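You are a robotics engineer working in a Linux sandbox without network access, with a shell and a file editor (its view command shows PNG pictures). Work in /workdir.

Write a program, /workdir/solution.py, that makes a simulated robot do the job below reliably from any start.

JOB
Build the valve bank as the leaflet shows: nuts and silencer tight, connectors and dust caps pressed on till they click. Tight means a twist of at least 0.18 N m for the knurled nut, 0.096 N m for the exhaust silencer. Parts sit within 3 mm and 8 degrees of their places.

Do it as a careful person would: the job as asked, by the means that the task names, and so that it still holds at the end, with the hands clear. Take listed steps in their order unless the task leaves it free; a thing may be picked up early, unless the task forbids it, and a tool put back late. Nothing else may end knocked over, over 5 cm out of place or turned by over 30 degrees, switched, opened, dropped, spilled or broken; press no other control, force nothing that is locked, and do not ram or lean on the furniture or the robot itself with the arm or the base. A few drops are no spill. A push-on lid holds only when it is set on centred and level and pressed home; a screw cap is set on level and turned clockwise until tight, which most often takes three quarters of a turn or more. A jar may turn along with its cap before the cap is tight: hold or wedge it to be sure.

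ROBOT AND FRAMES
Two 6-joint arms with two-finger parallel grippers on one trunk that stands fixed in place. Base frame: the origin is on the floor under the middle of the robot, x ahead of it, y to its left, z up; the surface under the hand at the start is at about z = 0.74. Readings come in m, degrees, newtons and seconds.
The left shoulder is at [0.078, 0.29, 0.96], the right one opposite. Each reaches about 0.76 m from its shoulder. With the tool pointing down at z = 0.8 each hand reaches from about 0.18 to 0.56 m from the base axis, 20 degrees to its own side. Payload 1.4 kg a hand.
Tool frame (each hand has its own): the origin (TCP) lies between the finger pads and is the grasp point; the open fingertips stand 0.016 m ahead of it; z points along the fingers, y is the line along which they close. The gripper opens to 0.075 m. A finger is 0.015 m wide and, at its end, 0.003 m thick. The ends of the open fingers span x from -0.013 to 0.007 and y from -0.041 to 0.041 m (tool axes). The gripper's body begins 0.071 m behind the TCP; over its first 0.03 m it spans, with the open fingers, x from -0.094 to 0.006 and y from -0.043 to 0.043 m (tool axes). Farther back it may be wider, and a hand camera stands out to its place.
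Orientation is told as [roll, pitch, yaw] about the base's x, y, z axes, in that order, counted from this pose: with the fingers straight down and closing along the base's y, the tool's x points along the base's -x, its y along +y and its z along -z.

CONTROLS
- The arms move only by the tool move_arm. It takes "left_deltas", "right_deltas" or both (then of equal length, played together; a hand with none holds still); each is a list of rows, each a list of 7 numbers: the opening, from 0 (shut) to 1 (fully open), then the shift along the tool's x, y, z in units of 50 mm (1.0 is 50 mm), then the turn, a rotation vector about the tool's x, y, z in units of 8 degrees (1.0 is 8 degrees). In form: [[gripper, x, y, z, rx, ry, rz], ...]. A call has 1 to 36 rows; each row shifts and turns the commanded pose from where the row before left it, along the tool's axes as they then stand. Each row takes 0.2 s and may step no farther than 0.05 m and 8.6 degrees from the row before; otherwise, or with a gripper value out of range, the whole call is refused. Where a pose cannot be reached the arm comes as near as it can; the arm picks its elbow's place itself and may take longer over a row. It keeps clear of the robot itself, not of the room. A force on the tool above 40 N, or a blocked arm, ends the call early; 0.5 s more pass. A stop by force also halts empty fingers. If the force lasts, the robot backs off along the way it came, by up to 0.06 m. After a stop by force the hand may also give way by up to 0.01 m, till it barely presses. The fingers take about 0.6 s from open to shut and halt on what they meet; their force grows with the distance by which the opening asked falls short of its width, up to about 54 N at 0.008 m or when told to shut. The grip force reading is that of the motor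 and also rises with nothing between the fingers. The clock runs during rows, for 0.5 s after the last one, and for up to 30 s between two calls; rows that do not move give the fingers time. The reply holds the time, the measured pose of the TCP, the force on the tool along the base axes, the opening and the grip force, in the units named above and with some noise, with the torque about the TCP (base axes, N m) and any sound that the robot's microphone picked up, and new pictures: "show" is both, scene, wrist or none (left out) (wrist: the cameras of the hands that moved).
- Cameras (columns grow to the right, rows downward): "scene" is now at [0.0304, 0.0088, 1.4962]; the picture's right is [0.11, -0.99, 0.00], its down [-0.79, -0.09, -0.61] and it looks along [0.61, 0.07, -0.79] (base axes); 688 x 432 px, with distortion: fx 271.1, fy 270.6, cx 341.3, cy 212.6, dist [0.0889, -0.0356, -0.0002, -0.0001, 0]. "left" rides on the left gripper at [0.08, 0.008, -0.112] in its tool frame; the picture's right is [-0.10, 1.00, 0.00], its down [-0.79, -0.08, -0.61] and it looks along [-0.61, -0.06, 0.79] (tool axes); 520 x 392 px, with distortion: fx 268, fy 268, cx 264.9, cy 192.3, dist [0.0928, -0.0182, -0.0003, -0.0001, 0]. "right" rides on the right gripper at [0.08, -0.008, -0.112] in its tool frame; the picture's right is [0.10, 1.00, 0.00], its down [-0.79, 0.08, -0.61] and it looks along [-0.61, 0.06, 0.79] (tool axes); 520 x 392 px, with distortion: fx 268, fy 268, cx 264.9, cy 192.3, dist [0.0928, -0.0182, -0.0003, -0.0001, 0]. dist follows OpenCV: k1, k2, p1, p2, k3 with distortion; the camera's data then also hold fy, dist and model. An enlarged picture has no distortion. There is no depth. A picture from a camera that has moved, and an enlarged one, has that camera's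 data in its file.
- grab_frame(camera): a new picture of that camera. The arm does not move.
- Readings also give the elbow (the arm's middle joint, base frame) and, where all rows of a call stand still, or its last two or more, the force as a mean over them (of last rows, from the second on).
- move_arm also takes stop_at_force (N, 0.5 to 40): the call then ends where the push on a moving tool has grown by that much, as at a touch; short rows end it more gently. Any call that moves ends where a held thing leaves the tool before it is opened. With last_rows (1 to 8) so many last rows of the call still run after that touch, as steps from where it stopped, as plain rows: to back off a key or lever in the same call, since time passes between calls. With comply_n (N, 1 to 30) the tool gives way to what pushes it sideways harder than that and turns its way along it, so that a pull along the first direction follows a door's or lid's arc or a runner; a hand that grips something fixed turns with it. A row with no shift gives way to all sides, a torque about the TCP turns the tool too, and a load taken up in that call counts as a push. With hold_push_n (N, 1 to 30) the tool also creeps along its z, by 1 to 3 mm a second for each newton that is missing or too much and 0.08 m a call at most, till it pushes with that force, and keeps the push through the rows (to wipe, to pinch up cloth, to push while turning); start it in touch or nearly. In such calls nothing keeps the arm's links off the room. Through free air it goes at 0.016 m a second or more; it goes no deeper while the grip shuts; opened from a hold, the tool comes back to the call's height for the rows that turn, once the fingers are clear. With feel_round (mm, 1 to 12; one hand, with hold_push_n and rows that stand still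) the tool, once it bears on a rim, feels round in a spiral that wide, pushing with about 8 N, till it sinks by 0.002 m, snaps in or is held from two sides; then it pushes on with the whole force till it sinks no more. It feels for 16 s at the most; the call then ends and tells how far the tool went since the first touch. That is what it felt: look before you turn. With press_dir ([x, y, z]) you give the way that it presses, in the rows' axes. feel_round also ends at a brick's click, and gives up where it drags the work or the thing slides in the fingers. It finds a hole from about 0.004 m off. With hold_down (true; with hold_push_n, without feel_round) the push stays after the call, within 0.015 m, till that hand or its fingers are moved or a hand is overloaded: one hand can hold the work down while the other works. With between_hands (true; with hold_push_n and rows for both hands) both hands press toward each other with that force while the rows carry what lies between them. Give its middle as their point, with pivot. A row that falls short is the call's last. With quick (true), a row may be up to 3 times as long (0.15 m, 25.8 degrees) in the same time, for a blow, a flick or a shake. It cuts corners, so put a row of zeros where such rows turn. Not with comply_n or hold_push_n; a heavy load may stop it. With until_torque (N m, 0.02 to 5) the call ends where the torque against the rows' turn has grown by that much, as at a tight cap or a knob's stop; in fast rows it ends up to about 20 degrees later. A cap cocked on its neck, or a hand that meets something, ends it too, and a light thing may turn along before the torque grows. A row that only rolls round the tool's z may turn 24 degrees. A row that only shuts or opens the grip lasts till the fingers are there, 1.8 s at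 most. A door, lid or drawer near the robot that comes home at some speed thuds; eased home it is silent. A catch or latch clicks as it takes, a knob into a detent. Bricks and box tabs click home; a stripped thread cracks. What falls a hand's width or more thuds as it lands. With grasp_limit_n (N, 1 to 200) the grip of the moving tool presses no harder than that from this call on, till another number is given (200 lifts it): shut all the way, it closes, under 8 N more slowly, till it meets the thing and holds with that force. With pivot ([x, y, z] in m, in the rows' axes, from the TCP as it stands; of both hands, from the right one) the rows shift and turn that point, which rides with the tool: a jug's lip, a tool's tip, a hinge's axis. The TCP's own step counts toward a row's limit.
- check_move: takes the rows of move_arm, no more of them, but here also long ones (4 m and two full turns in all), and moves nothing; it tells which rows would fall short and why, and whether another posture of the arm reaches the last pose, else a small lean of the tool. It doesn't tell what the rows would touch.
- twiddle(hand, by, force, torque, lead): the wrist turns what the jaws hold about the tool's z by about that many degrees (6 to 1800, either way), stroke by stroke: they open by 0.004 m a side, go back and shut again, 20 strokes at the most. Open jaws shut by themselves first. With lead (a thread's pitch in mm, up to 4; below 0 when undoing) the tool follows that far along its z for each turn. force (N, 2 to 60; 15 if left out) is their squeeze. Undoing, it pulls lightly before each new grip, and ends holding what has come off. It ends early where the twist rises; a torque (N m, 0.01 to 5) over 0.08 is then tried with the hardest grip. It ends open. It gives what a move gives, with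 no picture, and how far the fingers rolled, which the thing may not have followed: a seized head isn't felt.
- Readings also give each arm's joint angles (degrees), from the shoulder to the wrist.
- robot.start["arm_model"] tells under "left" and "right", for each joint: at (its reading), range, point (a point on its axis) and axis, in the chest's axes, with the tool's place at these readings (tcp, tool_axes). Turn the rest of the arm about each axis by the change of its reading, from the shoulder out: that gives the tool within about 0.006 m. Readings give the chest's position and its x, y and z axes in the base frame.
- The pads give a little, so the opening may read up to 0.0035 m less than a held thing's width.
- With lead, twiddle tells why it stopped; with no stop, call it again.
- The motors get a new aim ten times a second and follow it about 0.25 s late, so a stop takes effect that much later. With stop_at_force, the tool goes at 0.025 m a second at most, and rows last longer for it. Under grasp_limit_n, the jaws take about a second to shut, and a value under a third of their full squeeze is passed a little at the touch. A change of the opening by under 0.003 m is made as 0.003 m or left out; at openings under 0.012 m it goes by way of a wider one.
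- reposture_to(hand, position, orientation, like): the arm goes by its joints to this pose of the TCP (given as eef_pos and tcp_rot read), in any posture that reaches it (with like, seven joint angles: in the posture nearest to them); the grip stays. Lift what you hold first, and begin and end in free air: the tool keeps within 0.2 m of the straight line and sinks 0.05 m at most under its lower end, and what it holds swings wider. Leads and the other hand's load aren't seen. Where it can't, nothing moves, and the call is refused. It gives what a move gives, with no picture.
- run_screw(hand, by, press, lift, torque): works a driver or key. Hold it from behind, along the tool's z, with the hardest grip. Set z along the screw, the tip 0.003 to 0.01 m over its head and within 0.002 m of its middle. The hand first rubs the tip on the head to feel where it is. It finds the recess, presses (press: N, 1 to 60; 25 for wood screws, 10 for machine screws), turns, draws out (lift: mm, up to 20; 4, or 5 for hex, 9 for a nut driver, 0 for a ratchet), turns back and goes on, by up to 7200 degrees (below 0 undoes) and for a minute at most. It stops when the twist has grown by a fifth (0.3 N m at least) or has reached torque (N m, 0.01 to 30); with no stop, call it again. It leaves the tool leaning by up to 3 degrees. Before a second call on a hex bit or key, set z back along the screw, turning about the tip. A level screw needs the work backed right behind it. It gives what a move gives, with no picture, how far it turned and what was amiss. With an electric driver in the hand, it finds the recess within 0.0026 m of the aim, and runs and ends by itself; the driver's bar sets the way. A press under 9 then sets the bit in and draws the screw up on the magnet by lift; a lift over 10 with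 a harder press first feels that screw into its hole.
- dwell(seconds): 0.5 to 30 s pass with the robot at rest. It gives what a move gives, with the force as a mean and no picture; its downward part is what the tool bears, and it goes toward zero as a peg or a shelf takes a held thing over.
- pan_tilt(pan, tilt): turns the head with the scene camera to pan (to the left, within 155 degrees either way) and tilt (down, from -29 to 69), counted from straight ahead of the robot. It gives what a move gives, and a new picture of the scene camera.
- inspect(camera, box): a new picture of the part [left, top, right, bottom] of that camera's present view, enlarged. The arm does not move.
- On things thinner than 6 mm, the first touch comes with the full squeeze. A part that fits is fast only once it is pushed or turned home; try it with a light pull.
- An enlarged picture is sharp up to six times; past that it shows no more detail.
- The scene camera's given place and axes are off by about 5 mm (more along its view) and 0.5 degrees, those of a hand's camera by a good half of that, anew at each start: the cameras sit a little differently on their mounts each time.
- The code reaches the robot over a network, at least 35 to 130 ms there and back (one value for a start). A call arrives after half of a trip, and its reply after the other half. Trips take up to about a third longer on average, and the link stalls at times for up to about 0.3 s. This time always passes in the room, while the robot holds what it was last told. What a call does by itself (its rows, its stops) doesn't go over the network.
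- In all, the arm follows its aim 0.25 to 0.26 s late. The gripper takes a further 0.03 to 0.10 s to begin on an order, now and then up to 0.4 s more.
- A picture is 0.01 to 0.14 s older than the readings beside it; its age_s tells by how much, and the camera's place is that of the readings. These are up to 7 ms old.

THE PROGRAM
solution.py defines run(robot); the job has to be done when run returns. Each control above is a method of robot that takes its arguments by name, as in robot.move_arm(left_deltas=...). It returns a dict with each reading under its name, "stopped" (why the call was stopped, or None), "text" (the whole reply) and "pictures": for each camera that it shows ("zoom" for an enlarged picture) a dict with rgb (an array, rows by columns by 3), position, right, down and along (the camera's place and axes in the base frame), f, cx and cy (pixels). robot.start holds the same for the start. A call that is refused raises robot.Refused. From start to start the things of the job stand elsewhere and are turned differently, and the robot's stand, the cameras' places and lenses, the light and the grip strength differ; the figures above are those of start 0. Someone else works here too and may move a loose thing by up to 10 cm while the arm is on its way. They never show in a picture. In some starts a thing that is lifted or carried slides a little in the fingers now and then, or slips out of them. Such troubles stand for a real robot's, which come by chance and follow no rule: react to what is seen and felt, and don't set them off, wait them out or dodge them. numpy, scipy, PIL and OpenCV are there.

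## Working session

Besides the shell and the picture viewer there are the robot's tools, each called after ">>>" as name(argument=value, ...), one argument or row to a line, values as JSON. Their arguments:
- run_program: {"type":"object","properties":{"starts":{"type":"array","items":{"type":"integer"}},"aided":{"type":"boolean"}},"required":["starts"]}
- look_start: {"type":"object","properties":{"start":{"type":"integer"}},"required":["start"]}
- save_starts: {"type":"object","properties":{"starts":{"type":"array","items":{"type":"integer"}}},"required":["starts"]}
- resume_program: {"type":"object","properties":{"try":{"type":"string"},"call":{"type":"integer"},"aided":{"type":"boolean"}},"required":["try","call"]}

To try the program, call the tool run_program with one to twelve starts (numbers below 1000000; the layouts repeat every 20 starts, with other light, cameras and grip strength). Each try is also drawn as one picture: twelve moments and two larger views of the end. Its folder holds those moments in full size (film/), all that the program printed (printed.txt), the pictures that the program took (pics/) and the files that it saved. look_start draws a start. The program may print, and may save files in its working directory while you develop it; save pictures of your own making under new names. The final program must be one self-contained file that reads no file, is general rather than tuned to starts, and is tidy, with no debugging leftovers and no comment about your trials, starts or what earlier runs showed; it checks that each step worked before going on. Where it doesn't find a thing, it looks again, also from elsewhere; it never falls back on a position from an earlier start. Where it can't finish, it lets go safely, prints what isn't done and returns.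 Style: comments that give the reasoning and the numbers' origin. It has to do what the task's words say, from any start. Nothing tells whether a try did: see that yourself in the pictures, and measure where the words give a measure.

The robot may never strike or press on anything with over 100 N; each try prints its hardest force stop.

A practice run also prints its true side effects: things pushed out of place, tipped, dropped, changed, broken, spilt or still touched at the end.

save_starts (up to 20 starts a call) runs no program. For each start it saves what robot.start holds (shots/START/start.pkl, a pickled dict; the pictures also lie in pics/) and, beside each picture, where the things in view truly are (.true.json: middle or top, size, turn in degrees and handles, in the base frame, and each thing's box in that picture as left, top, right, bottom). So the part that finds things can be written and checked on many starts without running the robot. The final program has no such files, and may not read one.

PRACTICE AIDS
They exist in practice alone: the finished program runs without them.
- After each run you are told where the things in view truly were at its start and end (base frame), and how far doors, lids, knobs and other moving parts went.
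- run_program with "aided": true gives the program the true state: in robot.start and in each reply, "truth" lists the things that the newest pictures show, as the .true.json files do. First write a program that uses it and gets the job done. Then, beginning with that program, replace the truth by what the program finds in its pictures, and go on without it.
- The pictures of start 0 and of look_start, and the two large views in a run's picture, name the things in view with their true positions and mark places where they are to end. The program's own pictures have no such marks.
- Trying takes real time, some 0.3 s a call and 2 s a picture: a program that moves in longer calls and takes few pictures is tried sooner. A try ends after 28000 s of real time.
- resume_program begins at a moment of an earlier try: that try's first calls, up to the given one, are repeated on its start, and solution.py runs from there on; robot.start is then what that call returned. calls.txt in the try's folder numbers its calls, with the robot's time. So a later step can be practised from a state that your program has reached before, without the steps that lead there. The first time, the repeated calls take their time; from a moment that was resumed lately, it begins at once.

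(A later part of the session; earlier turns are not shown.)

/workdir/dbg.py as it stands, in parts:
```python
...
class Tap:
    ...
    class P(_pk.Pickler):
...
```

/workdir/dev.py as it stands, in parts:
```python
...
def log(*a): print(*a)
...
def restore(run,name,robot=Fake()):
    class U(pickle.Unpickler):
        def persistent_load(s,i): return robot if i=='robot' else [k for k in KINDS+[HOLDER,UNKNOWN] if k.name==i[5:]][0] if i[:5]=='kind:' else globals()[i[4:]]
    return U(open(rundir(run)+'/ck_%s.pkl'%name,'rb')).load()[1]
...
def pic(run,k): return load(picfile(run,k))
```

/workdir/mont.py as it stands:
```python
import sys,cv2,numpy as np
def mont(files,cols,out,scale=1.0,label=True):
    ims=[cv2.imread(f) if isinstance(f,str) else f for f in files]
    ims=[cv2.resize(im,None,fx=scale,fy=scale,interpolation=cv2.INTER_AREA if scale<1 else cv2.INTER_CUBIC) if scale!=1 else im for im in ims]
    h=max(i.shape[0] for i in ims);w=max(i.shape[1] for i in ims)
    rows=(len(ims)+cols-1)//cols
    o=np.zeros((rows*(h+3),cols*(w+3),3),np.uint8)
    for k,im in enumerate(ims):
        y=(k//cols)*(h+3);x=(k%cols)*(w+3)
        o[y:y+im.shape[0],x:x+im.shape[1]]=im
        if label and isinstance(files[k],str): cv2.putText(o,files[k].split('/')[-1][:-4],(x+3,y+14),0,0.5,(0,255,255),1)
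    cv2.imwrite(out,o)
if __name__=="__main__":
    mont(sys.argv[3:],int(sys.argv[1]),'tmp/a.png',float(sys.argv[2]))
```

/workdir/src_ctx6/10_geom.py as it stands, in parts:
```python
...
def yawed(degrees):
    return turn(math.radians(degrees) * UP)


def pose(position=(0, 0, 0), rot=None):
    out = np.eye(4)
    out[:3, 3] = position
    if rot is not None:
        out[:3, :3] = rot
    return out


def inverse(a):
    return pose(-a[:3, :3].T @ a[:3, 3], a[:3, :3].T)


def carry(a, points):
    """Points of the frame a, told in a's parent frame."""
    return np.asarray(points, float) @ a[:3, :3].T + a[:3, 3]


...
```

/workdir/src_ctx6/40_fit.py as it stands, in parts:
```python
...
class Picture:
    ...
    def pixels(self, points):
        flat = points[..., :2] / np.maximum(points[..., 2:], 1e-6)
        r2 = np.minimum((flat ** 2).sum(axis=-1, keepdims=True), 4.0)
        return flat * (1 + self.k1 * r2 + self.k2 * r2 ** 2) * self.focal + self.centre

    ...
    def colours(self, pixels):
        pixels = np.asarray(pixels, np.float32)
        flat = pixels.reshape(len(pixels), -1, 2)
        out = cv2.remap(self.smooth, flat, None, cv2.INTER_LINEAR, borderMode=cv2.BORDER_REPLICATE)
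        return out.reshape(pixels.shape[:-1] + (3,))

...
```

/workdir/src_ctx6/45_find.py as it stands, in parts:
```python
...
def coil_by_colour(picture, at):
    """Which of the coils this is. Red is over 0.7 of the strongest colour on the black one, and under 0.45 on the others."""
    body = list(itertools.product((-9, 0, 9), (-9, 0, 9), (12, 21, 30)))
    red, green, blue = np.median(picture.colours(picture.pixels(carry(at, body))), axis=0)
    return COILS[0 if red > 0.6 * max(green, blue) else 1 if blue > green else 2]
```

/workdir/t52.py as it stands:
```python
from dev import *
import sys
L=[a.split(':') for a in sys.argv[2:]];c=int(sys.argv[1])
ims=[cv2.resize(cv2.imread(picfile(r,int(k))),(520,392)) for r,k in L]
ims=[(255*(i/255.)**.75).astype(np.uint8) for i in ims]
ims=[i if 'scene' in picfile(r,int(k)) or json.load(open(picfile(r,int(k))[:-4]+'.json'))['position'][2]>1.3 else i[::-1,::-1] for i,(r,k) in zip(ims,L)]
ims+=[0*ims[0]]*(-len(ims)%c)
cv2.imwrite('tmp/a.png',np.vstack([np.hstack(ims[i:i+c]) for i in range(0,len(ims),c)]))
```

```bash
cd /workdir; cat t56.py; grep -n "examine.*coil" runs/025_*/log.txt runs/024_*/log.txt | cut -c1-170
```

```text
from dev import *
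import re
for f in sorted(glob.glob('runs/02[45]*/log.txt')):
    run=f.split('/')[1];out=[]
    for m in re.finditer(r'examine p(\d+) (\w+) coil \[.*?\] (\S+) \d+ \[(.*?)\]',open(f).read()):
        if float(m[3])<.62: continue
        k=int(m[1]);job,hand,kind,spot,others=restore(run,'ex%d'%k);P=pic(run,k)
        # middle unknown without the pose: use the spot-side pixel of the logged origin, moved inward
        o=np.array([float(x) for x in m[4].split()]);o=np.r_[(o[:2]+spot[:2])/2,762]
        body=o+np.array(list(itertools.product((-7,0,7),repeat=3)))
        c=np.median(P.colours(P.pixels(carry(inverse(hand.camera),body))),axis=0);out.append('%s %.2f %s'%(m[2],c[0]/c[1:].max(),'b' if c[2]>c[1] else 'g'))
    print(run,out[:6])
runs/025_start117/log.txt:93:  examine p55 blue coil [479.05 301.   745.  ] 0.87 875 [458.06 305.52 746.37] up [-0.    0.01  1.  ] yaw -15
runs/025_start118/log.txt:108:  examine p60 blue coil [630.26 290.17 745.  ] 0.88 809 [610.56 288.63 747.12] up [0. 0. 1.] yaw 3
runs/025_start119/log.txt:101:  examine p55 blue coil [464.95 283.07 745.  ] 0.6 208 [511.98 356.41 758.68] up [ 0.01 -1.   -0.05] yaw 135
runs/025_start119/log.txt:102:  examine p56 blue coil [464.95 283.07 745.  ] 0.36 64 [533.75 351.68 764.49] up [0.26 0.92 0.3 ] yaw -146
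runs/025_start119/log.txt:103:  examine p57 blue coil [464.95 283.07 745.  ] 0.42 727 [502.31 297.2  756.69] up [ 0.08 -0.96 -0.27] yaw 111
runs/025_start119/log.txt:104:  examine p58 blue coil [505.31 317.   745.  ] 0.81 410 [470.49 347.48 746.61] up [0.03 0.01 1.  ] yaw 7
runs/025_start119/log.txt:118:  examine p69 blue coil [462.7  284.74 745.  ] 0.85 943 [461.58 301.76 747.09] up [-0. -0.  1.] yaw -92
runs/024_start113/log.txt:156:  examine p89 black coil [551.08 336.33 745.  ] 0.73 660 [534.23 338.81 788.67] up [-0.01  0.   -1.  ] yaw -174
runs/024_start113/log.txt:170:  examine p100 black coil [374.58  51.49 745.  ] 0.48 857 [341.15  31.23 757.34] up [ 0.02 -1.   -0.03] yaw -39
runs/024_start113/log.txt:171:  examine p101 black coil [374.58  51.49 745.  ] 0.39 739 [340.46  31.21 757.79] up [-0. -1.  0.] yaw -37
runs/024_start113/log.txt:172:  examine p102 black coil [374.58  51.49 745.  ] 0.48 793 [366.32  65.52 756.27] up [0.02 1.   0.01] yaw -36
runs/024_start113/log.txt:173:  examine p103 black coil [329.39  62.62 745.  ] 0.46 528 [321.87  76.19 762.68] up [1.   0.02 0.03] yaw 142
runs/024_start113/log.txt:174:  examine p104 black coil [329.39  62.62 745.  ] 0.51 887 [363.72  66.09 760.78] up [ 0.02 -1.   -0.01] yaw 142
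runs/024_start113/log.txt:175:  examine p105 black coil [329.39  62.62 745.  ] 0.35 695 [366.31  70.28 762.65] up [ 0.01 -1.   -0.03] yaw 144
runs/024_start113/log.txt:176:  examine p106 black coil [549.03 334.12 745.  ] 0.3 316 [544.75 289.34 793.39] up [-0.18  0.02 -0.98] yaw -88
runs/024_start113/log.txt:177:  examine p107 black coil [549.03 334.12 745.  ] 0.14 265 [528.55 277.22 756.73] up [ 0.03 -0.99 -0.16] yaw -11
runs/024_start113/log.txt:178:  examine p108 black coil [549.03 334.12 745.  ] 0.32 321 [522.25 309.53 816.95] up [-0.97 -0.24  0.06] yaw -17
runs/024_start113/log.txt:179:  examine p109 black coil [532.79 364.41 745.  ] 0.15 306 [536.94 399.68 814.29] up [-0.95  0.3   0.13] yaw -11
runs/024_start113/log.txt:180:  examine p110 black coil [532.79 364.41 745.  ] 0.45 353 [522.22 381.08 779.08] up [ 0.85 -0.01  0.52] yaw -94
runs/024_start113/log.txt:181:  examine p111 black coil [532.79 364.41 745.  ] 0.41 620 [548.98 387.76 791.41] up [ 0.13 -0.13 -0.98] yaw 173
runs/024_start113/log.txt:185:  examine p118 black coil [374.56  51.41 745.  ] 0.55 653 [354.12  52.53 779.97] up [ 0.02  0.06 -1.  ] yaw -89
runs/024_start113/log.txt:186:  examine p119 black coil [374.56  51.41 745.  ] 0.4 738 [340.75  31.56 757.85] up [-0. -1.  0.] yaw -37
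runs/024_start113/log.txt:187:  examine p120 black coil [374.56  51.41 745.  ] 0.44 792 [366.01  65.29 756.29] up [0.02 1.   0.01] yaw -35
runs/024_start113/log.txt:188:  examine p121 black coil [329.39  62.62 745.  ] 0.45 528 [321.89  75.68 762.39] up [1.   0.01 0.03] yaw 142
runs/024_start113/log.txt:189:  examine p122 black coil [329.39  62.62 745.  ] 0.51 887 [364.13  66.16 760.97] up [ 0.02 -1.   -0.01] yaw 142
runs/024_start113/log.txt:190:  examine p123 black coil [329.39  62.62 745.  ] 0.41 697 [365.91  68.54 760.71] up [ 0.03 -1.   -0.03] yaw 142
runs/024_start113/log.txt:191:  examine p124 black coil [549.03 334.12 745.  ] 0.3 316 [542.97 289.17 794.99] up [-0.17 -0.03 -0.98] yaw -120
runs/024_start113/log.txt:192:  examine p125 black coil [549.03 334.12 745.  ] 0.12 290 [546.75 296.06 785.17] up [-0.09  0.14 -0.99] yaw -22
runs/024_start113/log.txt:193:  examine p126 black coil [549.03 334.12 745.  ] 0.24 230 [562.68 310.14 807.66] up [-0.98  0.19  0.11] yaw -142
runs/024_start113/log.txt:194:  examine p127 black coil [532.79 364.41 745.  ] 0.18 312 [539.16 398.98 815.38] up [-0.95  0.3   0.1 ] yaw -14
runs/024_start113/log.txt:195:  examine p128 black coil [532.79 364.41 745.  ] 0.48 353 [517.86 381.25 781.19] up [ 0.86 -0.04  0.51] yaw -91
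runs/024_start113/log.txt:196:  examine p129 black coil [532.79 364.41 745.  ] 0.45 672 [549.92 387.41 790.89] up [ 0.12 -0.09 -0.99] yaw 158
runs/024_start113/log.txt:200:  examine p136 black coil [358.56  44.86 745.  ] 0.49 603 [326.96  42.07 781.81] up [-0.98  0.17  0.05] yaw 63
runs/024_start113/log.txt:201:  examine p137 black coil [358.56  44.86 745.  ] 0.62 816 [365.36  65.75 757.33] up [ 0.03 -1.    0.02] yaw 142
runs/024_start113/log.txt:211:  examine p142 black coil [330.74 -11.47 745.  ] 0.71 910 [342.64  -1.99 740.15] up [0.02 0.01 1.  ] yaw -141
runs/024_start113/log.txt:288:  examine p170 green coil [462.83 205.27 745.  ] 0.82 852 [452.78 191.48 748.  ] up [ 0. -0.  1.] yaw 55
runs/024_start114/log.txt:135:  examine p75 black coil [536.4  356.96 745.  ] 0.31 526 [556.84 381.14 795.71] up [-0.03  0.16 -0.99] yaw 154
runs/024_start114/log.txt:136:  examine p76 black coil [536.4  356.96 745.  ] 0.25 434 [499.8  338.2  778.19] up [-0.12 -0.15 -0.98] yaw 164
runs/024_start114/log.txt:137:  examine p77 black coil [536.4  356.96 745.  ] 0.27 589 [528.47 362.91 789.87] up [ 0.17 -0.09 -0.98] yaw 138
runs/024_start114/log.txt:138:  examine p78 black coil [491.37 326.71 745.  ] 0.77 532 [490.66 310.66 799.11] up [-1.    0.01  0.01] yaw 91
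runs/024_start114/log.txt:148:  examine p83 black coil [338.94  60.79 745.  ] 0.69 537 [320.76  74.58 781.72] up [-0. -0. -1.] yaw 68
runs/024_start114/log.txt:158:  examine p88 black coil [339.65  59.05 745.  ] 0.73 531 [328.86  43.15 791.4 ] up [-1.    0.01 -0.  ] yaw 50
runs/024_start114/log.txt:168:  examine p93 black coil [341.64  60.39 745.  ] 0.63 537 [327.39  71.22 781.34] up [-0.01  0.   -1.  ] yaw 149
runs/024_start114/log.txt:178:  examine p98 black coil [339.64  59.7  745.  ] 0.74 533 [325.36  40.84 791.31] up [-1.  0. -0.] yaw 49
runs/024_start114/log.txt:188:  examine p103 black coil [343.12  57.04 745.  ] 0.63 537 [327.88  68.39 781.07] up [-0.01  0.   -1.  ] yaw 147
runs/024_start114/log.txt:198:  examine p108 black coil [341.02  59.3  745.  ] 0.69 540 [352.87  72.21 790.4 ] up [-1.   -0.01  0.01] yaw -131
runs/024_start114/log.txt:202:  examine p115 black coil [357.95  54.71 745.  ] 0.5 567 [326.07  41.24 791.14] up [-1.    0.01 -0.01] yaw 50
runs/024_start114/log.txt:203:  examine p116 black coil [357.95  54.71 745.  ] 0.74 756 [353.97  73.02 790.89] up [-1.   -0.    0.01] yaw -131
runs/024_start114/log.txt:213:  examine p121 black coil [340.35  60.06 745.  ] 0.62 537 [326.47  70.57 780.43] up [-0.01 -0.   -1.  ] yaw 131
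runs/024_start114/log.txt:223:  examine p126 black coil [340.11  59.8  745.  ] 0.7 533 [352.65  74.04 790.69] up [-1.   -0.    0.01] yaw -130
runs/024_start114/log.txt:233:  examine p131 black coil [341.24  59.16 745.  ] 0.63 537 [327.18  69.6  780.78] up [-0.01  0.   -1.  ] yaw 154
runs/024_start114/log.txt:243:  examine p136 black coil [340.76  60.31 745.  ] 0.68 537 [353.91  74.53 790.18] up [-1.   -0.01  0.01] yaw -131
runs/024_start114/log.txt:254:  examine p141 black coil [340.82  59.15 745.  ] 0.75 536 [321.8   75.31 781.14] up [-0.  0. -1.] yaw 147
runs/024_start114/log.txt:264:  examine p146 black coil [341.59  59.65 745.  ] 0.69 531 [353.61  73.23 790.35] up [-1.   -0.    0.01] yaw -131
runs/024_start114/log.txt:268:  examine p153 black coil [358.8   55.97 745.  ] 0.67 526 [353.95  72.85 790.82] up [-1.   -0.01  0.01] yaw -132
runs/024_start114/log.txt:278:  examine p158 black coil [340.09  59.84 745.  ] 0.63 845 [325.82  70.79 739.69] up [0. 0. 1.] yaw -40
runs/024_start114/log.txt:357:  examine p186 green coil [446.46 280.15 745.  ] 0.29 670 [432.11 281.32 786.22] up [ 0.05 -0.14 -0.99] yaw 20
runs/024_start114/log.txt:358:  examine p187 green coil [446.46 280.15 745.  ] 0.47 590 [419.69 262.68 787.63] up [-0.04  0.01 -1.  ] yaw -179
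runs/024_start114/log.txt:359:  examine p188 green coil [446.46 280.15 745.  ] 0.27 575 [412.57 267.85 794.22] up [-0.01  0.08 -1.  ] yaw -8
runs/024_start114/log.txt:360:  examine p189 green coil [401.63 254.08 745.  ] 0.74 946 [423.74 244.45 765.62] up [ 1.    0.   -0.01] yaw -30
runs/024_start114/log.txt:370:  examine p194 green coil [339.25  60.25 745.  ] 0.74 857 [349.02  72.59 739.8 ] up [0.01 0.   1.  ] yaw -130
runs/024_start115/log.txt:136:  examine p75 black coil [503.66 411.62 745.  ] 0.79 955 [486.14 403.92 746.62] up [-0.    0.01  1.  ] yaw 31
runs/024_start115/log.txt:222:  examine p103 green coil [535.72 196.8  745.  ] 0.38 591 [495.78 156.73 765.5 ] up [-0.11  0.99 -0.03] yaw 77
runs/024_start115/log.txt:223:  examine p104 green coil [535.72 196.8  745.  ] 0.3 705 [549.26 170.48 763.74] up [-0.03  1.    0.02] yaw 177
runs/024_start115/log.txt:224:  examine p105 green coil [535.72 196.8  745.  ] 0.47 659 [519.19 190.21 793.54] up [ 0.01  0.06 -1.  ] yaw 9
runs/024_start115/log.txt:225:  examine p106 green coil [514.27 155.38 745.  ] 0.38 648 [495.46 151.41 762.86] up [-0.04  1.    0.06] yaw 85
runs/024_start115/log.txt:226:  examine p107 green coil [514.27 155.38 745.  ] 0.45 786 [496.39 149.87 762.54] up [0.02 1.   0.  ] yaw 88
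runs/024_start115/log.txt:227:  examine p108 green coil [514.27 155.38 745.  ] 0.44 749 [499.41 176.36 758.64] up [ 0.99 -0.12  0.08] yaw -175
runs/024_start115/log.txt:228:  examine p109 green coil [559.09 148.99 745.  ] 0.47 439 [526.85 150.62 774.66] up [ 0.09  0.23 -0.97] yaw -51
runs/024_start115/log.txt:229:  examine p110 green coil [559.09 148.99 745.  ] 0.4 508 [526.07 151.43 774.32] up [ 0.04 -0.12 -0.99] yaw 56
runs/024_start115/log.txt:230:  examine p111 green coil [559.09 148.99 745.  ] 0.25 606 [511.97 119.25 763.42] up [-0.06  1.   -0.  ] yaw 85
runs/024_start115/log.txt:231:  examine p112 green coil [518.05 259.51 745.  ] 0.21 343 [519.75 209.84 817.63] up [-0.96 -0.28 -0.06] yaw 37
runs/024_start115/log.txt:232:  examine p113 green coil [518.05 259.51 745.  ] 0.34 512 [537.44 240.69 783.45] up [-0.17 -0.01 -0.99] yaw 2
runs/024_start115/log.txt:233:  examine p114 green coil [518.05 259.51 745.  ] 0.19 293 [486.26 231.03 815.69] up [-0.96 -0.26  0.02] yaw -28
runs/024_start115/log.txt:237:  examine p121 green coil [538.84 197.92 745.  ] 0.22 419 [518.3  221.64 783.49] up [-0.08  0.13 -0.99] yaw -159
runs/024_start115/log.txt:238:  examine p122 green coil [538.84 197.92 745.  ] 0.29 691 [501.69 218.82 756.91] up [ 0.08 -1.   -0.05] yaw -98
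runs/024_start115/log.txt:239:  examine p123 green coil [538.84 197.92 745.  ] 0.5 671 [519.9  192.07 794.97] up [-0.01  0.11 -0.99] yaw -8
runs/024_start115/log.txt:240:  examine p124 green coil [514.4  158.51 745.  ] 0.4 650 [499.21 151.87 761.92] up [0.01 1.   0.02] yaw 92
runs/024_start115/log.txt:241:  examine p125 green coil [514.4  158.51 745.  ] 0.48 415 [515.86 150.28 782.06] up [ 0.04 -0.06 -1.  ] yaw -152
runs/024_start115/log.txt:242:  examine p126 green coil [514.4  158.51 745.  ] 0.43 542 [517.32 157.53 787.73] up [ 0.13  0.02 -0.99] yaw -107
runs/024_start115/log.txt:243:  examine p127 green coil [558.61 147.5  745.  ] 0.47 438 [526.7  150.56 774.53] up [ 0.09  0.21 -0.97] yaw -47
runs/024_start115/log.txt:244:  examine p128 green coil [558.61 147.5  745.  ] 0.4 467 [499.94 148.95 748.99] up [ 0.19  0.92 -0.35] yaw 109
runs/024_start115/log.txt:245:  examine p129 green coil [558.61 147.5  745.  ] 0.34 665 [520.45 154.54 781.49] up [-0.17 -0.07 -0.98] yaw 133
runs/024_start115/log.txt:246:  examine p130 green coil [518.05 259.51 745.  ] 0.25 349 [519.44 211.63 817.77] up [-0.95 -0.31 -0.06] yaw 37
runs/024_start115/log.txt:247:  examine p131 green coil [518.05 259.51 745.  ] 0.27 546 [496.6  235.88 790.43] up [-1.   0.   0.1] yaw 8
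runs/024_start115/log.txt:248:  examine p132 green coil [518.05 259.51 745.  ] 0.17 294 [486.76 230.91 814.42] up [-0.97 -0.25  0.04] yaw -29
runs/024_start115/log.txt:252:  examine p139 green coil [535.79 196.81 745.  ] 0.41 482 [476.46 187.43 759.08] up [ 0.97  0.08 -0.24] yaw 172
runs/024_start115/log.txt:253:  examine p140 green coil [535.79 196.81 745.  ] 0.21 414 [536.77 202.83 808.93] up [-0.94 -0.17  0.28] yaw 87
runs/024_start115/log.txt:254:  examine p141 green coil [535.79 196.81 745.  ] 0.51 671 [518.82 192.04 795.52] up [ 0.01  0.11 -0.99] yaw 11
runs/024_start115/log.txt:255:  examine p142 green coil [514.38 155.38 745.  ] 0.48 689 [540.63 149.61 762.01] up [ 0.11  0.99 -0.02] yaw -85
runs/024_start115/log.txt:256:  examine p143 green coil [514.38 155.38 745.  ] 0.46 547 [542.78 149.13 758.75] up [ 0.05  1.   -0.01] yaw -89
runs/024_start115/log.txt:257:  examine p144 green coil [514.38 155.38 745.  ] 0.46 749 [500.06 176.23 759.15] up [ 0.99 -0.12  0.07] yaw -175
runs/024_start115/log.txt:258:  examine p145 green coil [559.09 148.99 745.  ] 0.41 322 [528.28 151.24 773.53] up [ 0.14  0.25 -0.96] yaw -36
runs/024_start115/log.txt:259:  examine p146 green coil [559.09 148.99 745.  ] 0.44 572 [502.75 153.2  756.01] up [ 0.06  0.99 -0.14] yaw 94
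runs/024_start115/log.txt:260:  examine p147 green coil [559.09 148.99 745.  ] 0.32 675 [521.08 155.39 782.6 ] up [-0.16 -0.06 -0.98] yaw 134
runs/024_start115/log.txt:261:  examine p148 green coil [518.05 259.51 745.  ] 0.19 344 [521.84 210.12 817.31] up [-0.96 -0.28 -0.06] yaw 42
runs/024_start115/log.txt:262:  examine p149 green coil [518.05 259.51 745.  ] 0.38 667 [544.57 225.45 761.42] up [-0.06  1.    0.04] yaw -175
runs/024_start115/log.txt:263:  examine p150 green coil [518.05 259.51 745.  ] 0.17 288 [486.95 231.23 815.09] up [-0.97 -0.26  0.02] yaw -28
runs/024_start115/log.txt:267:  examine p157 green coil [536.89 197.15 745.  ] 0.39 632 [497.83 153.17 768.74] up [-0.12  0.99  0.  ] yaw 82
runs/024_start115/log.txt:268:  examine p158 green coil [536.89 197.15 745.  ] 0.27 639 [525.07 185.36 794.68] up [ 0.14 -0.06 -0.99] yaw -49
runs/024_start115/log.txt:269:  examine p159 green coil [536.89 197.15 745.  ] 0.48 586 [501.27 187.95 794.9 ] up [-1.   -0.01 -0.  ] yaw -2
runs/024_start115/log.txt:270:  examine p160 green coil [514.49 156.45 745.  ] 0.38 647 [495.43 151.64 762.8 ] up [-0.03  1.    0.06] yaw 85
runs/024_start115/log.txt:271:  examine p161 green coil [514.49 156.45 745.  ] 0.45 788 [497.2  149.87 762.27] up [0.02 1.   0.01] yaw 89
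runs/024_start115/log.txt:272:  examine p162 green coil [514.49 156.45 745.  ] 0.47 749 [499.99 176.82 758.91] up [ 0.99 -0.11  0.07] yaw -175
runs/024_start115/log.txt:273:  examine p163 green coil [558.97 148.22 745.  ] 0.4 333 [530.14 150.94 772.55] up [ 0.14  0.34 -0.93] yaw -52
runs/024_start115/log.txt:274:  examine p164 green coil [558.97 148.22 745.  ] 0.4 507 [526.07 151.13 774.15] up [ 0.04 -0.12 -0.99] yaw 53
runs/024_start115/log.txt:275:  examine p165 green coil [558.97 148.22 745.  ] 0.4 548 [563.48 138.77 805.72] up [ 0.17  0.14 -0.98] yaw 103
runs/024_start115/log.txt:276:  examine p166 green coil [518.05 259.51 745.  ] 0.26 429 [528.19 245.72 808.26] up [-0.95  0.15  0.29] yaw -71
runs/024_start115/log.txt:277:  examine p167 green coil [518.05 259.51 745.  ] 0.38 492 [537.03 241.11 783.26] up [-0.2  -0.02 -0.98] yaw -4
runs/024_start115/log.txt:278:  examine p168 green coil [518.05 259.51 745.  ] 0.17 293 [487.36 231.18 812.52] up [-0.97 -0.24  0.07] yaw -28
runs/024_start115/log.txt:282:  examine p175 green coil [535.86 196.82 745.  ] 0.41 578 [495.38 156.28 765.49] up [-0.1   0.99 -0.03] yaw 78
runs/024_start115/log.txt:283:  examine p176 green coil [535.86 196.82 745.  ] 0.26 395 [540.77 204.16 806.89] up [-0.97 -0.07  0.25] yaw 93
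runs/024_start115/log.txt:284:  examine p177 green coil [535.86 196.82 745.  ] 0.49 587 [500.53 188.47 795.59] up [-1.   -0.01  0.01] yaw -2
runs/024_start115/log.txt:285:  examine p178 green coil [514.22 155.4  745.  ] 0.47 694 [540.98 150.1  762.25] up [ 0.11  0.99 -0.01] yaw -85
runs/024_start115/log.txt:286:  examine p179 green coil [514.22 155.4  745.  ] 0.45 550 [542.23 148.99 759.03] up [ 0.06  1.   -0.01] yaw -88
runs/024_start115/log.txt:287:  examine p180 green coil [514.22 155.4  745.  ] 0.45 523 [517.64 156.85 786.77] up [ 0.13  0.02 -0.99] yaw -107
runs/024_start115/log.txt:288:  examine p181 green coil [559.09 148.99 745.  ] 0.41 331 [529.8  151.12 772.85] up [ 0.14  0.31 -0.94] yaw -48
runs/024_start115/log.txt:289:  examine p182 green coil [559.09 148.99 745.  ] 0.41 510 [526.64 151.27 774.02] up [ 0.04 -0.13 -0.99] yaw 57
runs/024_start115/log.txt:290:  examine p183 green coil [559.09 148.99 745.  ] 0.33 562 [563.01 141.1  804.92] up [ 0.18  0.15 -0.97] yaw 100
runs/024_start115/log.txt:291:  examine p184 green coil [518.05 259.51 745.  ] 0.31 387 [526.89 246.55 809.85] up [-0.94  0.17  0.3 ] yaw -71
runs/024_start115/log.txt:292:  examine p185 green coil [518.05 259.51 745.  ] 0.27 641 [519.54 272.32 776.29] up [ 0.01 -0.99 -0.13] yaw -83
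runs/024_start115/log.txt:293:  examine p186 green coil [518.05 259.51 745.  ] 0.18 298 [486.8  231.54 814.5 ] up [-0.97 -0.24  0.03] yaw -28
runs/024_start115/log.txt:297:  examine p193 green coil [535.74 196.67 745.  ] 0.42 620 [497.04 152.61 768.02] up [-0.12  0.99 -0.03] yaw 81
runs/024_start115/log.txt:298:  examine p194 green coil [535.74 196.67 745.  ] 0.3 704 [548.66 170.56 764.44] up [-0.03  1.    0.02] yaw 177
runs/024_start115/log.txt:299:  examine p195 green coil [535.74 196.67 745.  ] 0.48 674 [519.54 189.55 793.5 ] up [ 0.    0.06 -1.  ] yaw 5
runs/024_start115/log.txt:300:  examine p196 green coil [514.47 155.38 745.  ] 0.47 668 [508.28 195.32 789.04] up [-0.13 -0.02 -0.99] yaw 81
runs/024_start115/log.txt:301:  examine p197 green coil [514.47 155.38 745.  ] 0.48 551 [542.69 149.57 757.87] up [ 0.04  1.   -0.01] yaw -89
runs/024_start115/log.txt:302:  examine p198 green coil [514.47 155.38 745.  ] 0.46 523 [517.7  156.09 786.34] up [ 0.12  0.02 -0.99] yaw -106
runs/024_start115/log.txt:303:  examine p199 green coil [559.09 148.99 745.  ] 0.49 438 [526.34 150.51 774.28] up [ 0.09  0.22 -0.97] yaw -50
runs/024_start115/log.txt:304:  examine p200 green coil [559.09 148.99 745.  ] 0.37 515 [526.27 151.78 773.76] up [ 0.04 -0.11 -0.99] yaw 47
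runs/024_start115/log.txt:305:  examine p201 green coil [559.09 148.99 745.  ] 0.28 670 [520.72 154.04 779.89] up [-0.15 -0.06 -0.99] yaw 130
runs/024_start115/log.txt:306:  examine p202 green coil [518.05 259.51 745.  ] 0.24 378 [512.5  224.59 811.05] up [-0.96 -0.25  0.11] yaw -7
runs/024_start115/log.txt:307:  examine p203 green coil [518.05 259.51 745.  ] 0.31 731 [520.76 239.56 780.3 ] up [ 0.    0.99 -0.12] yaw 98
runs/024_start115/log.txt:308:  examine p204 green coil [518.05 259.51 745.  ] 0.2 296 [487.41 231.26 813.99] up [-0.97 -0.24  0.05] yaw -28
runs/024_start115/log.txt:312:  examine p211 green coil [535.69 196.75 745.  ] 0.41 480 [474.93 187.34 762.29] up [ 0.96  0.09 -0.26] yaw 172
runs/024_start115/log.txt:313:  examine p212 green coil [535.69 196.75 745.  ] 0.26 602 [518.2  187.28 787.15] up [ 0.02 -0.01 -1.  ] yaw -126
runs/024_start115/log.txt:314:  examine p213 green coil [535.69 196.75 745.  ] 0.49 657 [518.77 191.79 793.15] up [ 0.01  0.11 -0.99] yaw 11
runs/024_start115/log.txt:315:  examine p214 green coil [514.17 155.51 745.  ] 0.41 637 [498.26 151.54 761.44] up [0.01 1.   0.01] yaw 92
runs/024_start115/log.txt:316:  examine p215 green coil [514.17 155.51 745.  ] 0.44 787 [496.92 149.98 761.8 ] up [ 0.02  1.   -0.  ] yaw 89
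runs/024_start115/log.txt:317:  examine p216 green coil [514.17 155.51 745.  ] 0.45 527 [517.45 156.34 786.77] up [ 0.13  0.02 -0.99] yaw -107
runs/024_start115/log.txt:318:  examine p217 green coil [559.09 148.99 745.  ] 0.42 443 [525.07 150.68 773.72] up [ 0.04  0.06 -1.  ] yaw -19
runs/024_start115/log.txt:319:  examine p218 green coil [559.09 148.99 745.  ] 0.37 499 [526.31 151.31 774.37] up [ 0.04 -0.13 -0.99] yaw 58
runs/024_start115/log.txt:320:  examine p219 green coil [559.09 148.99 745.  ] 0.4 528 [562.95 138.3  806.87] up [ 0.18  0.14 -0.97] yaw 103
runs/024_start115/log.txt:321:  examine p220 green coil [518.05 259.51 745.  ] 0.26 387 [526.33 246.44 809.7 ] up [-0.94  0.17  0.3 ] yaw -70
runs/024_start115/log.txt:322:  examine p221 green coil [518.05 259.51 745.  ] 0.42 746 [518.23 238.46 782.12] up [ 0.05  0.99 -0.12] yaw 101
runs/024_start115/log.txt:323:  examine p222 green coil [518.05 259.51 745.  ] 0.18 292 [488.02 231.76 813.12] up [-0.97 -0.25  0.07] yaw -30
runs/024_start116/log.txt:188:  examine p174 black coil [509.13 435.52 745.  ] 0.52 996 [503.67 422.68 744.52] up [-0.03  0.    1.  ] yaw 71
runs/024_start116/log.txt:189:  examine p175 black coil [509.13 435.52 745.  ] 0.78 835 [502.79 421.43 745.38] up [-0.1  -0.01  1.  ] yaw 69
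```

```bash
cd /workdir; cat > t56.py <<'E'
from dev import *
import re
for f in sorted(glob.glob('runs/02[45]*/log.txt')):
    run=f.split('/')[1];out=[]
    for m in re.finditer(r'examine p(\d+) (\w+) coil \[.*?\] (\S+) \d+ \[(.*?)\] up \[(.*?)\] yaw (\S+)',open(f).read()):
        if float(m[3])<.7 or float(m[5].split()[2])<.98: continue
        k=int(m[1]);job,hand,kind,spot,others=restore(run,'ex%d'%k);P=pic(run,k)
        at=inverse(hand.camera)@pose([float(x) for x in m[4].split()],yawed(float(m[6])))
        body = list(itertools.product((-9, 0, 9), (-9, 0, 9), (12, 21, 30)))
        c=np.median(P.colours(P.pixels(carry(at, body))), axis=0)
        out.append('%s->%s %.2f'%(m[2],coil_by_colour(P,at).name,c[0]/c[1:].max()))
    print(run,out[:6])
E
python3 t56.py
```

```text
024_start113 ['black->black coil 1.08', 'green->green coil 0.44']
024_start114 ['green->green coil 0.52']
024_start115 ['black->black coil 1.09']
024_start116 ['black->black coil 1.05']
025_start117 ['blue->blue coil 0.31']
025_start118 ['blue->blue coil 0.34']
025_start119 ['blue->black coil 1.04', 'blue->blue coil 0.33']
```

```bash
cd /workdir; python3 t52.py 3 025_start119:58 025_start119:69 024_start114:194; sed -n 98,120p runs/025_start119/log.txt | cut -c1-150
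```

```text
  bank p47 True 0.8 825 [-2.66  0.8  -1.73  0.09  0.09 -0.03]
  fitted p48 middle coil 0.18 737 [-0.23 -2.57 74.99] slide -2.2 lean 0.4 yaw -3.6
survey p54 [495.01  -9.31 778.  ] 18 unknown thing [465. 283.] 0; unknown thing [505. 317.] 0;
  examine p55 blue coil [464.95 283.07 745.  ] 0.6 208 [511.98 356.41 758.68] up [ 0.01 -1.   -0.05] yaw 135
  examine p56 blue coil [464.95 283.07 745.  ] 0.36 64 [533.75 351.68 764.49] up [0.26 0.92 0.3 ] yaw -146
  examine p57 blue coil [464.95 283.07 745.  ] 0.42 727 [502.31 297.2  756.69] up [ 0.08 -0.96 -0.27] yaw 111
  examine p58 blue coil [505.31 317.   745.  ] 0.81 410 [470.49 347.48 746.61] up [0.03 0.01 1.  ] yaw 7
choose 10.0 left [470. 347.] tilt 35 yaw 7
  renew [-1.87  0.94 -2.56  0.08  0.23  0.24] [-1.77  0.74 -2.56  0.08  0.13  0.14]
  part p59 0.87 169 [ 1.75  0.08 -0.86 -0.52  0.14  0.23]
  part p60 0.95 128 [-0.48 -1.04  0.66 -0.03  0.94 -0.89]
  settle [-17.3   -5.38  -9.3 ]
  LEANING? 0.28
  load p61 0.5 435 [-1.52  1.93  3.69 -3.36 18.19  1.59] w 35.7
MISHAP [194] middle coil the blue coil lies askew in the fingers
  renew [ 5.59  1.03  8.39  0.14 -1.62 -0.02] [ 5.59  1.03  8.39  0.14 -1.62 -0.02]
  set down 0.1 lean 1 [340.43  64.06 788.48] [ 0.47 -0.4  -0.79]
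  bank p62 True 0.75 1194 [ 0.43  0.01 -0.64  0.25  0.12 -0.16]
  touch [-0.44 -0.34  0.1 ] [1.1 0.1 0.2]
survey p68 [495.01  -9.31 778.  ] 17 blue coil [463. 304.] -92; green coil [465. 215.] 9; black coil [329.  76.] -41;
  examine p69 blue coil [462.7  284.74 745.  ] 0.85 943 [461.58 301.76 747.09] up [-0. -0.  1.] yaw -92
choose 22.8 left [462. 302.] tilt 30 yaw -92
  renew [-1.22 -0.49 -2.09 -0.34  0.23 -0.2 ] [-1.12 -0.49 -2.19 -0.35  0.15 -0.15]
```

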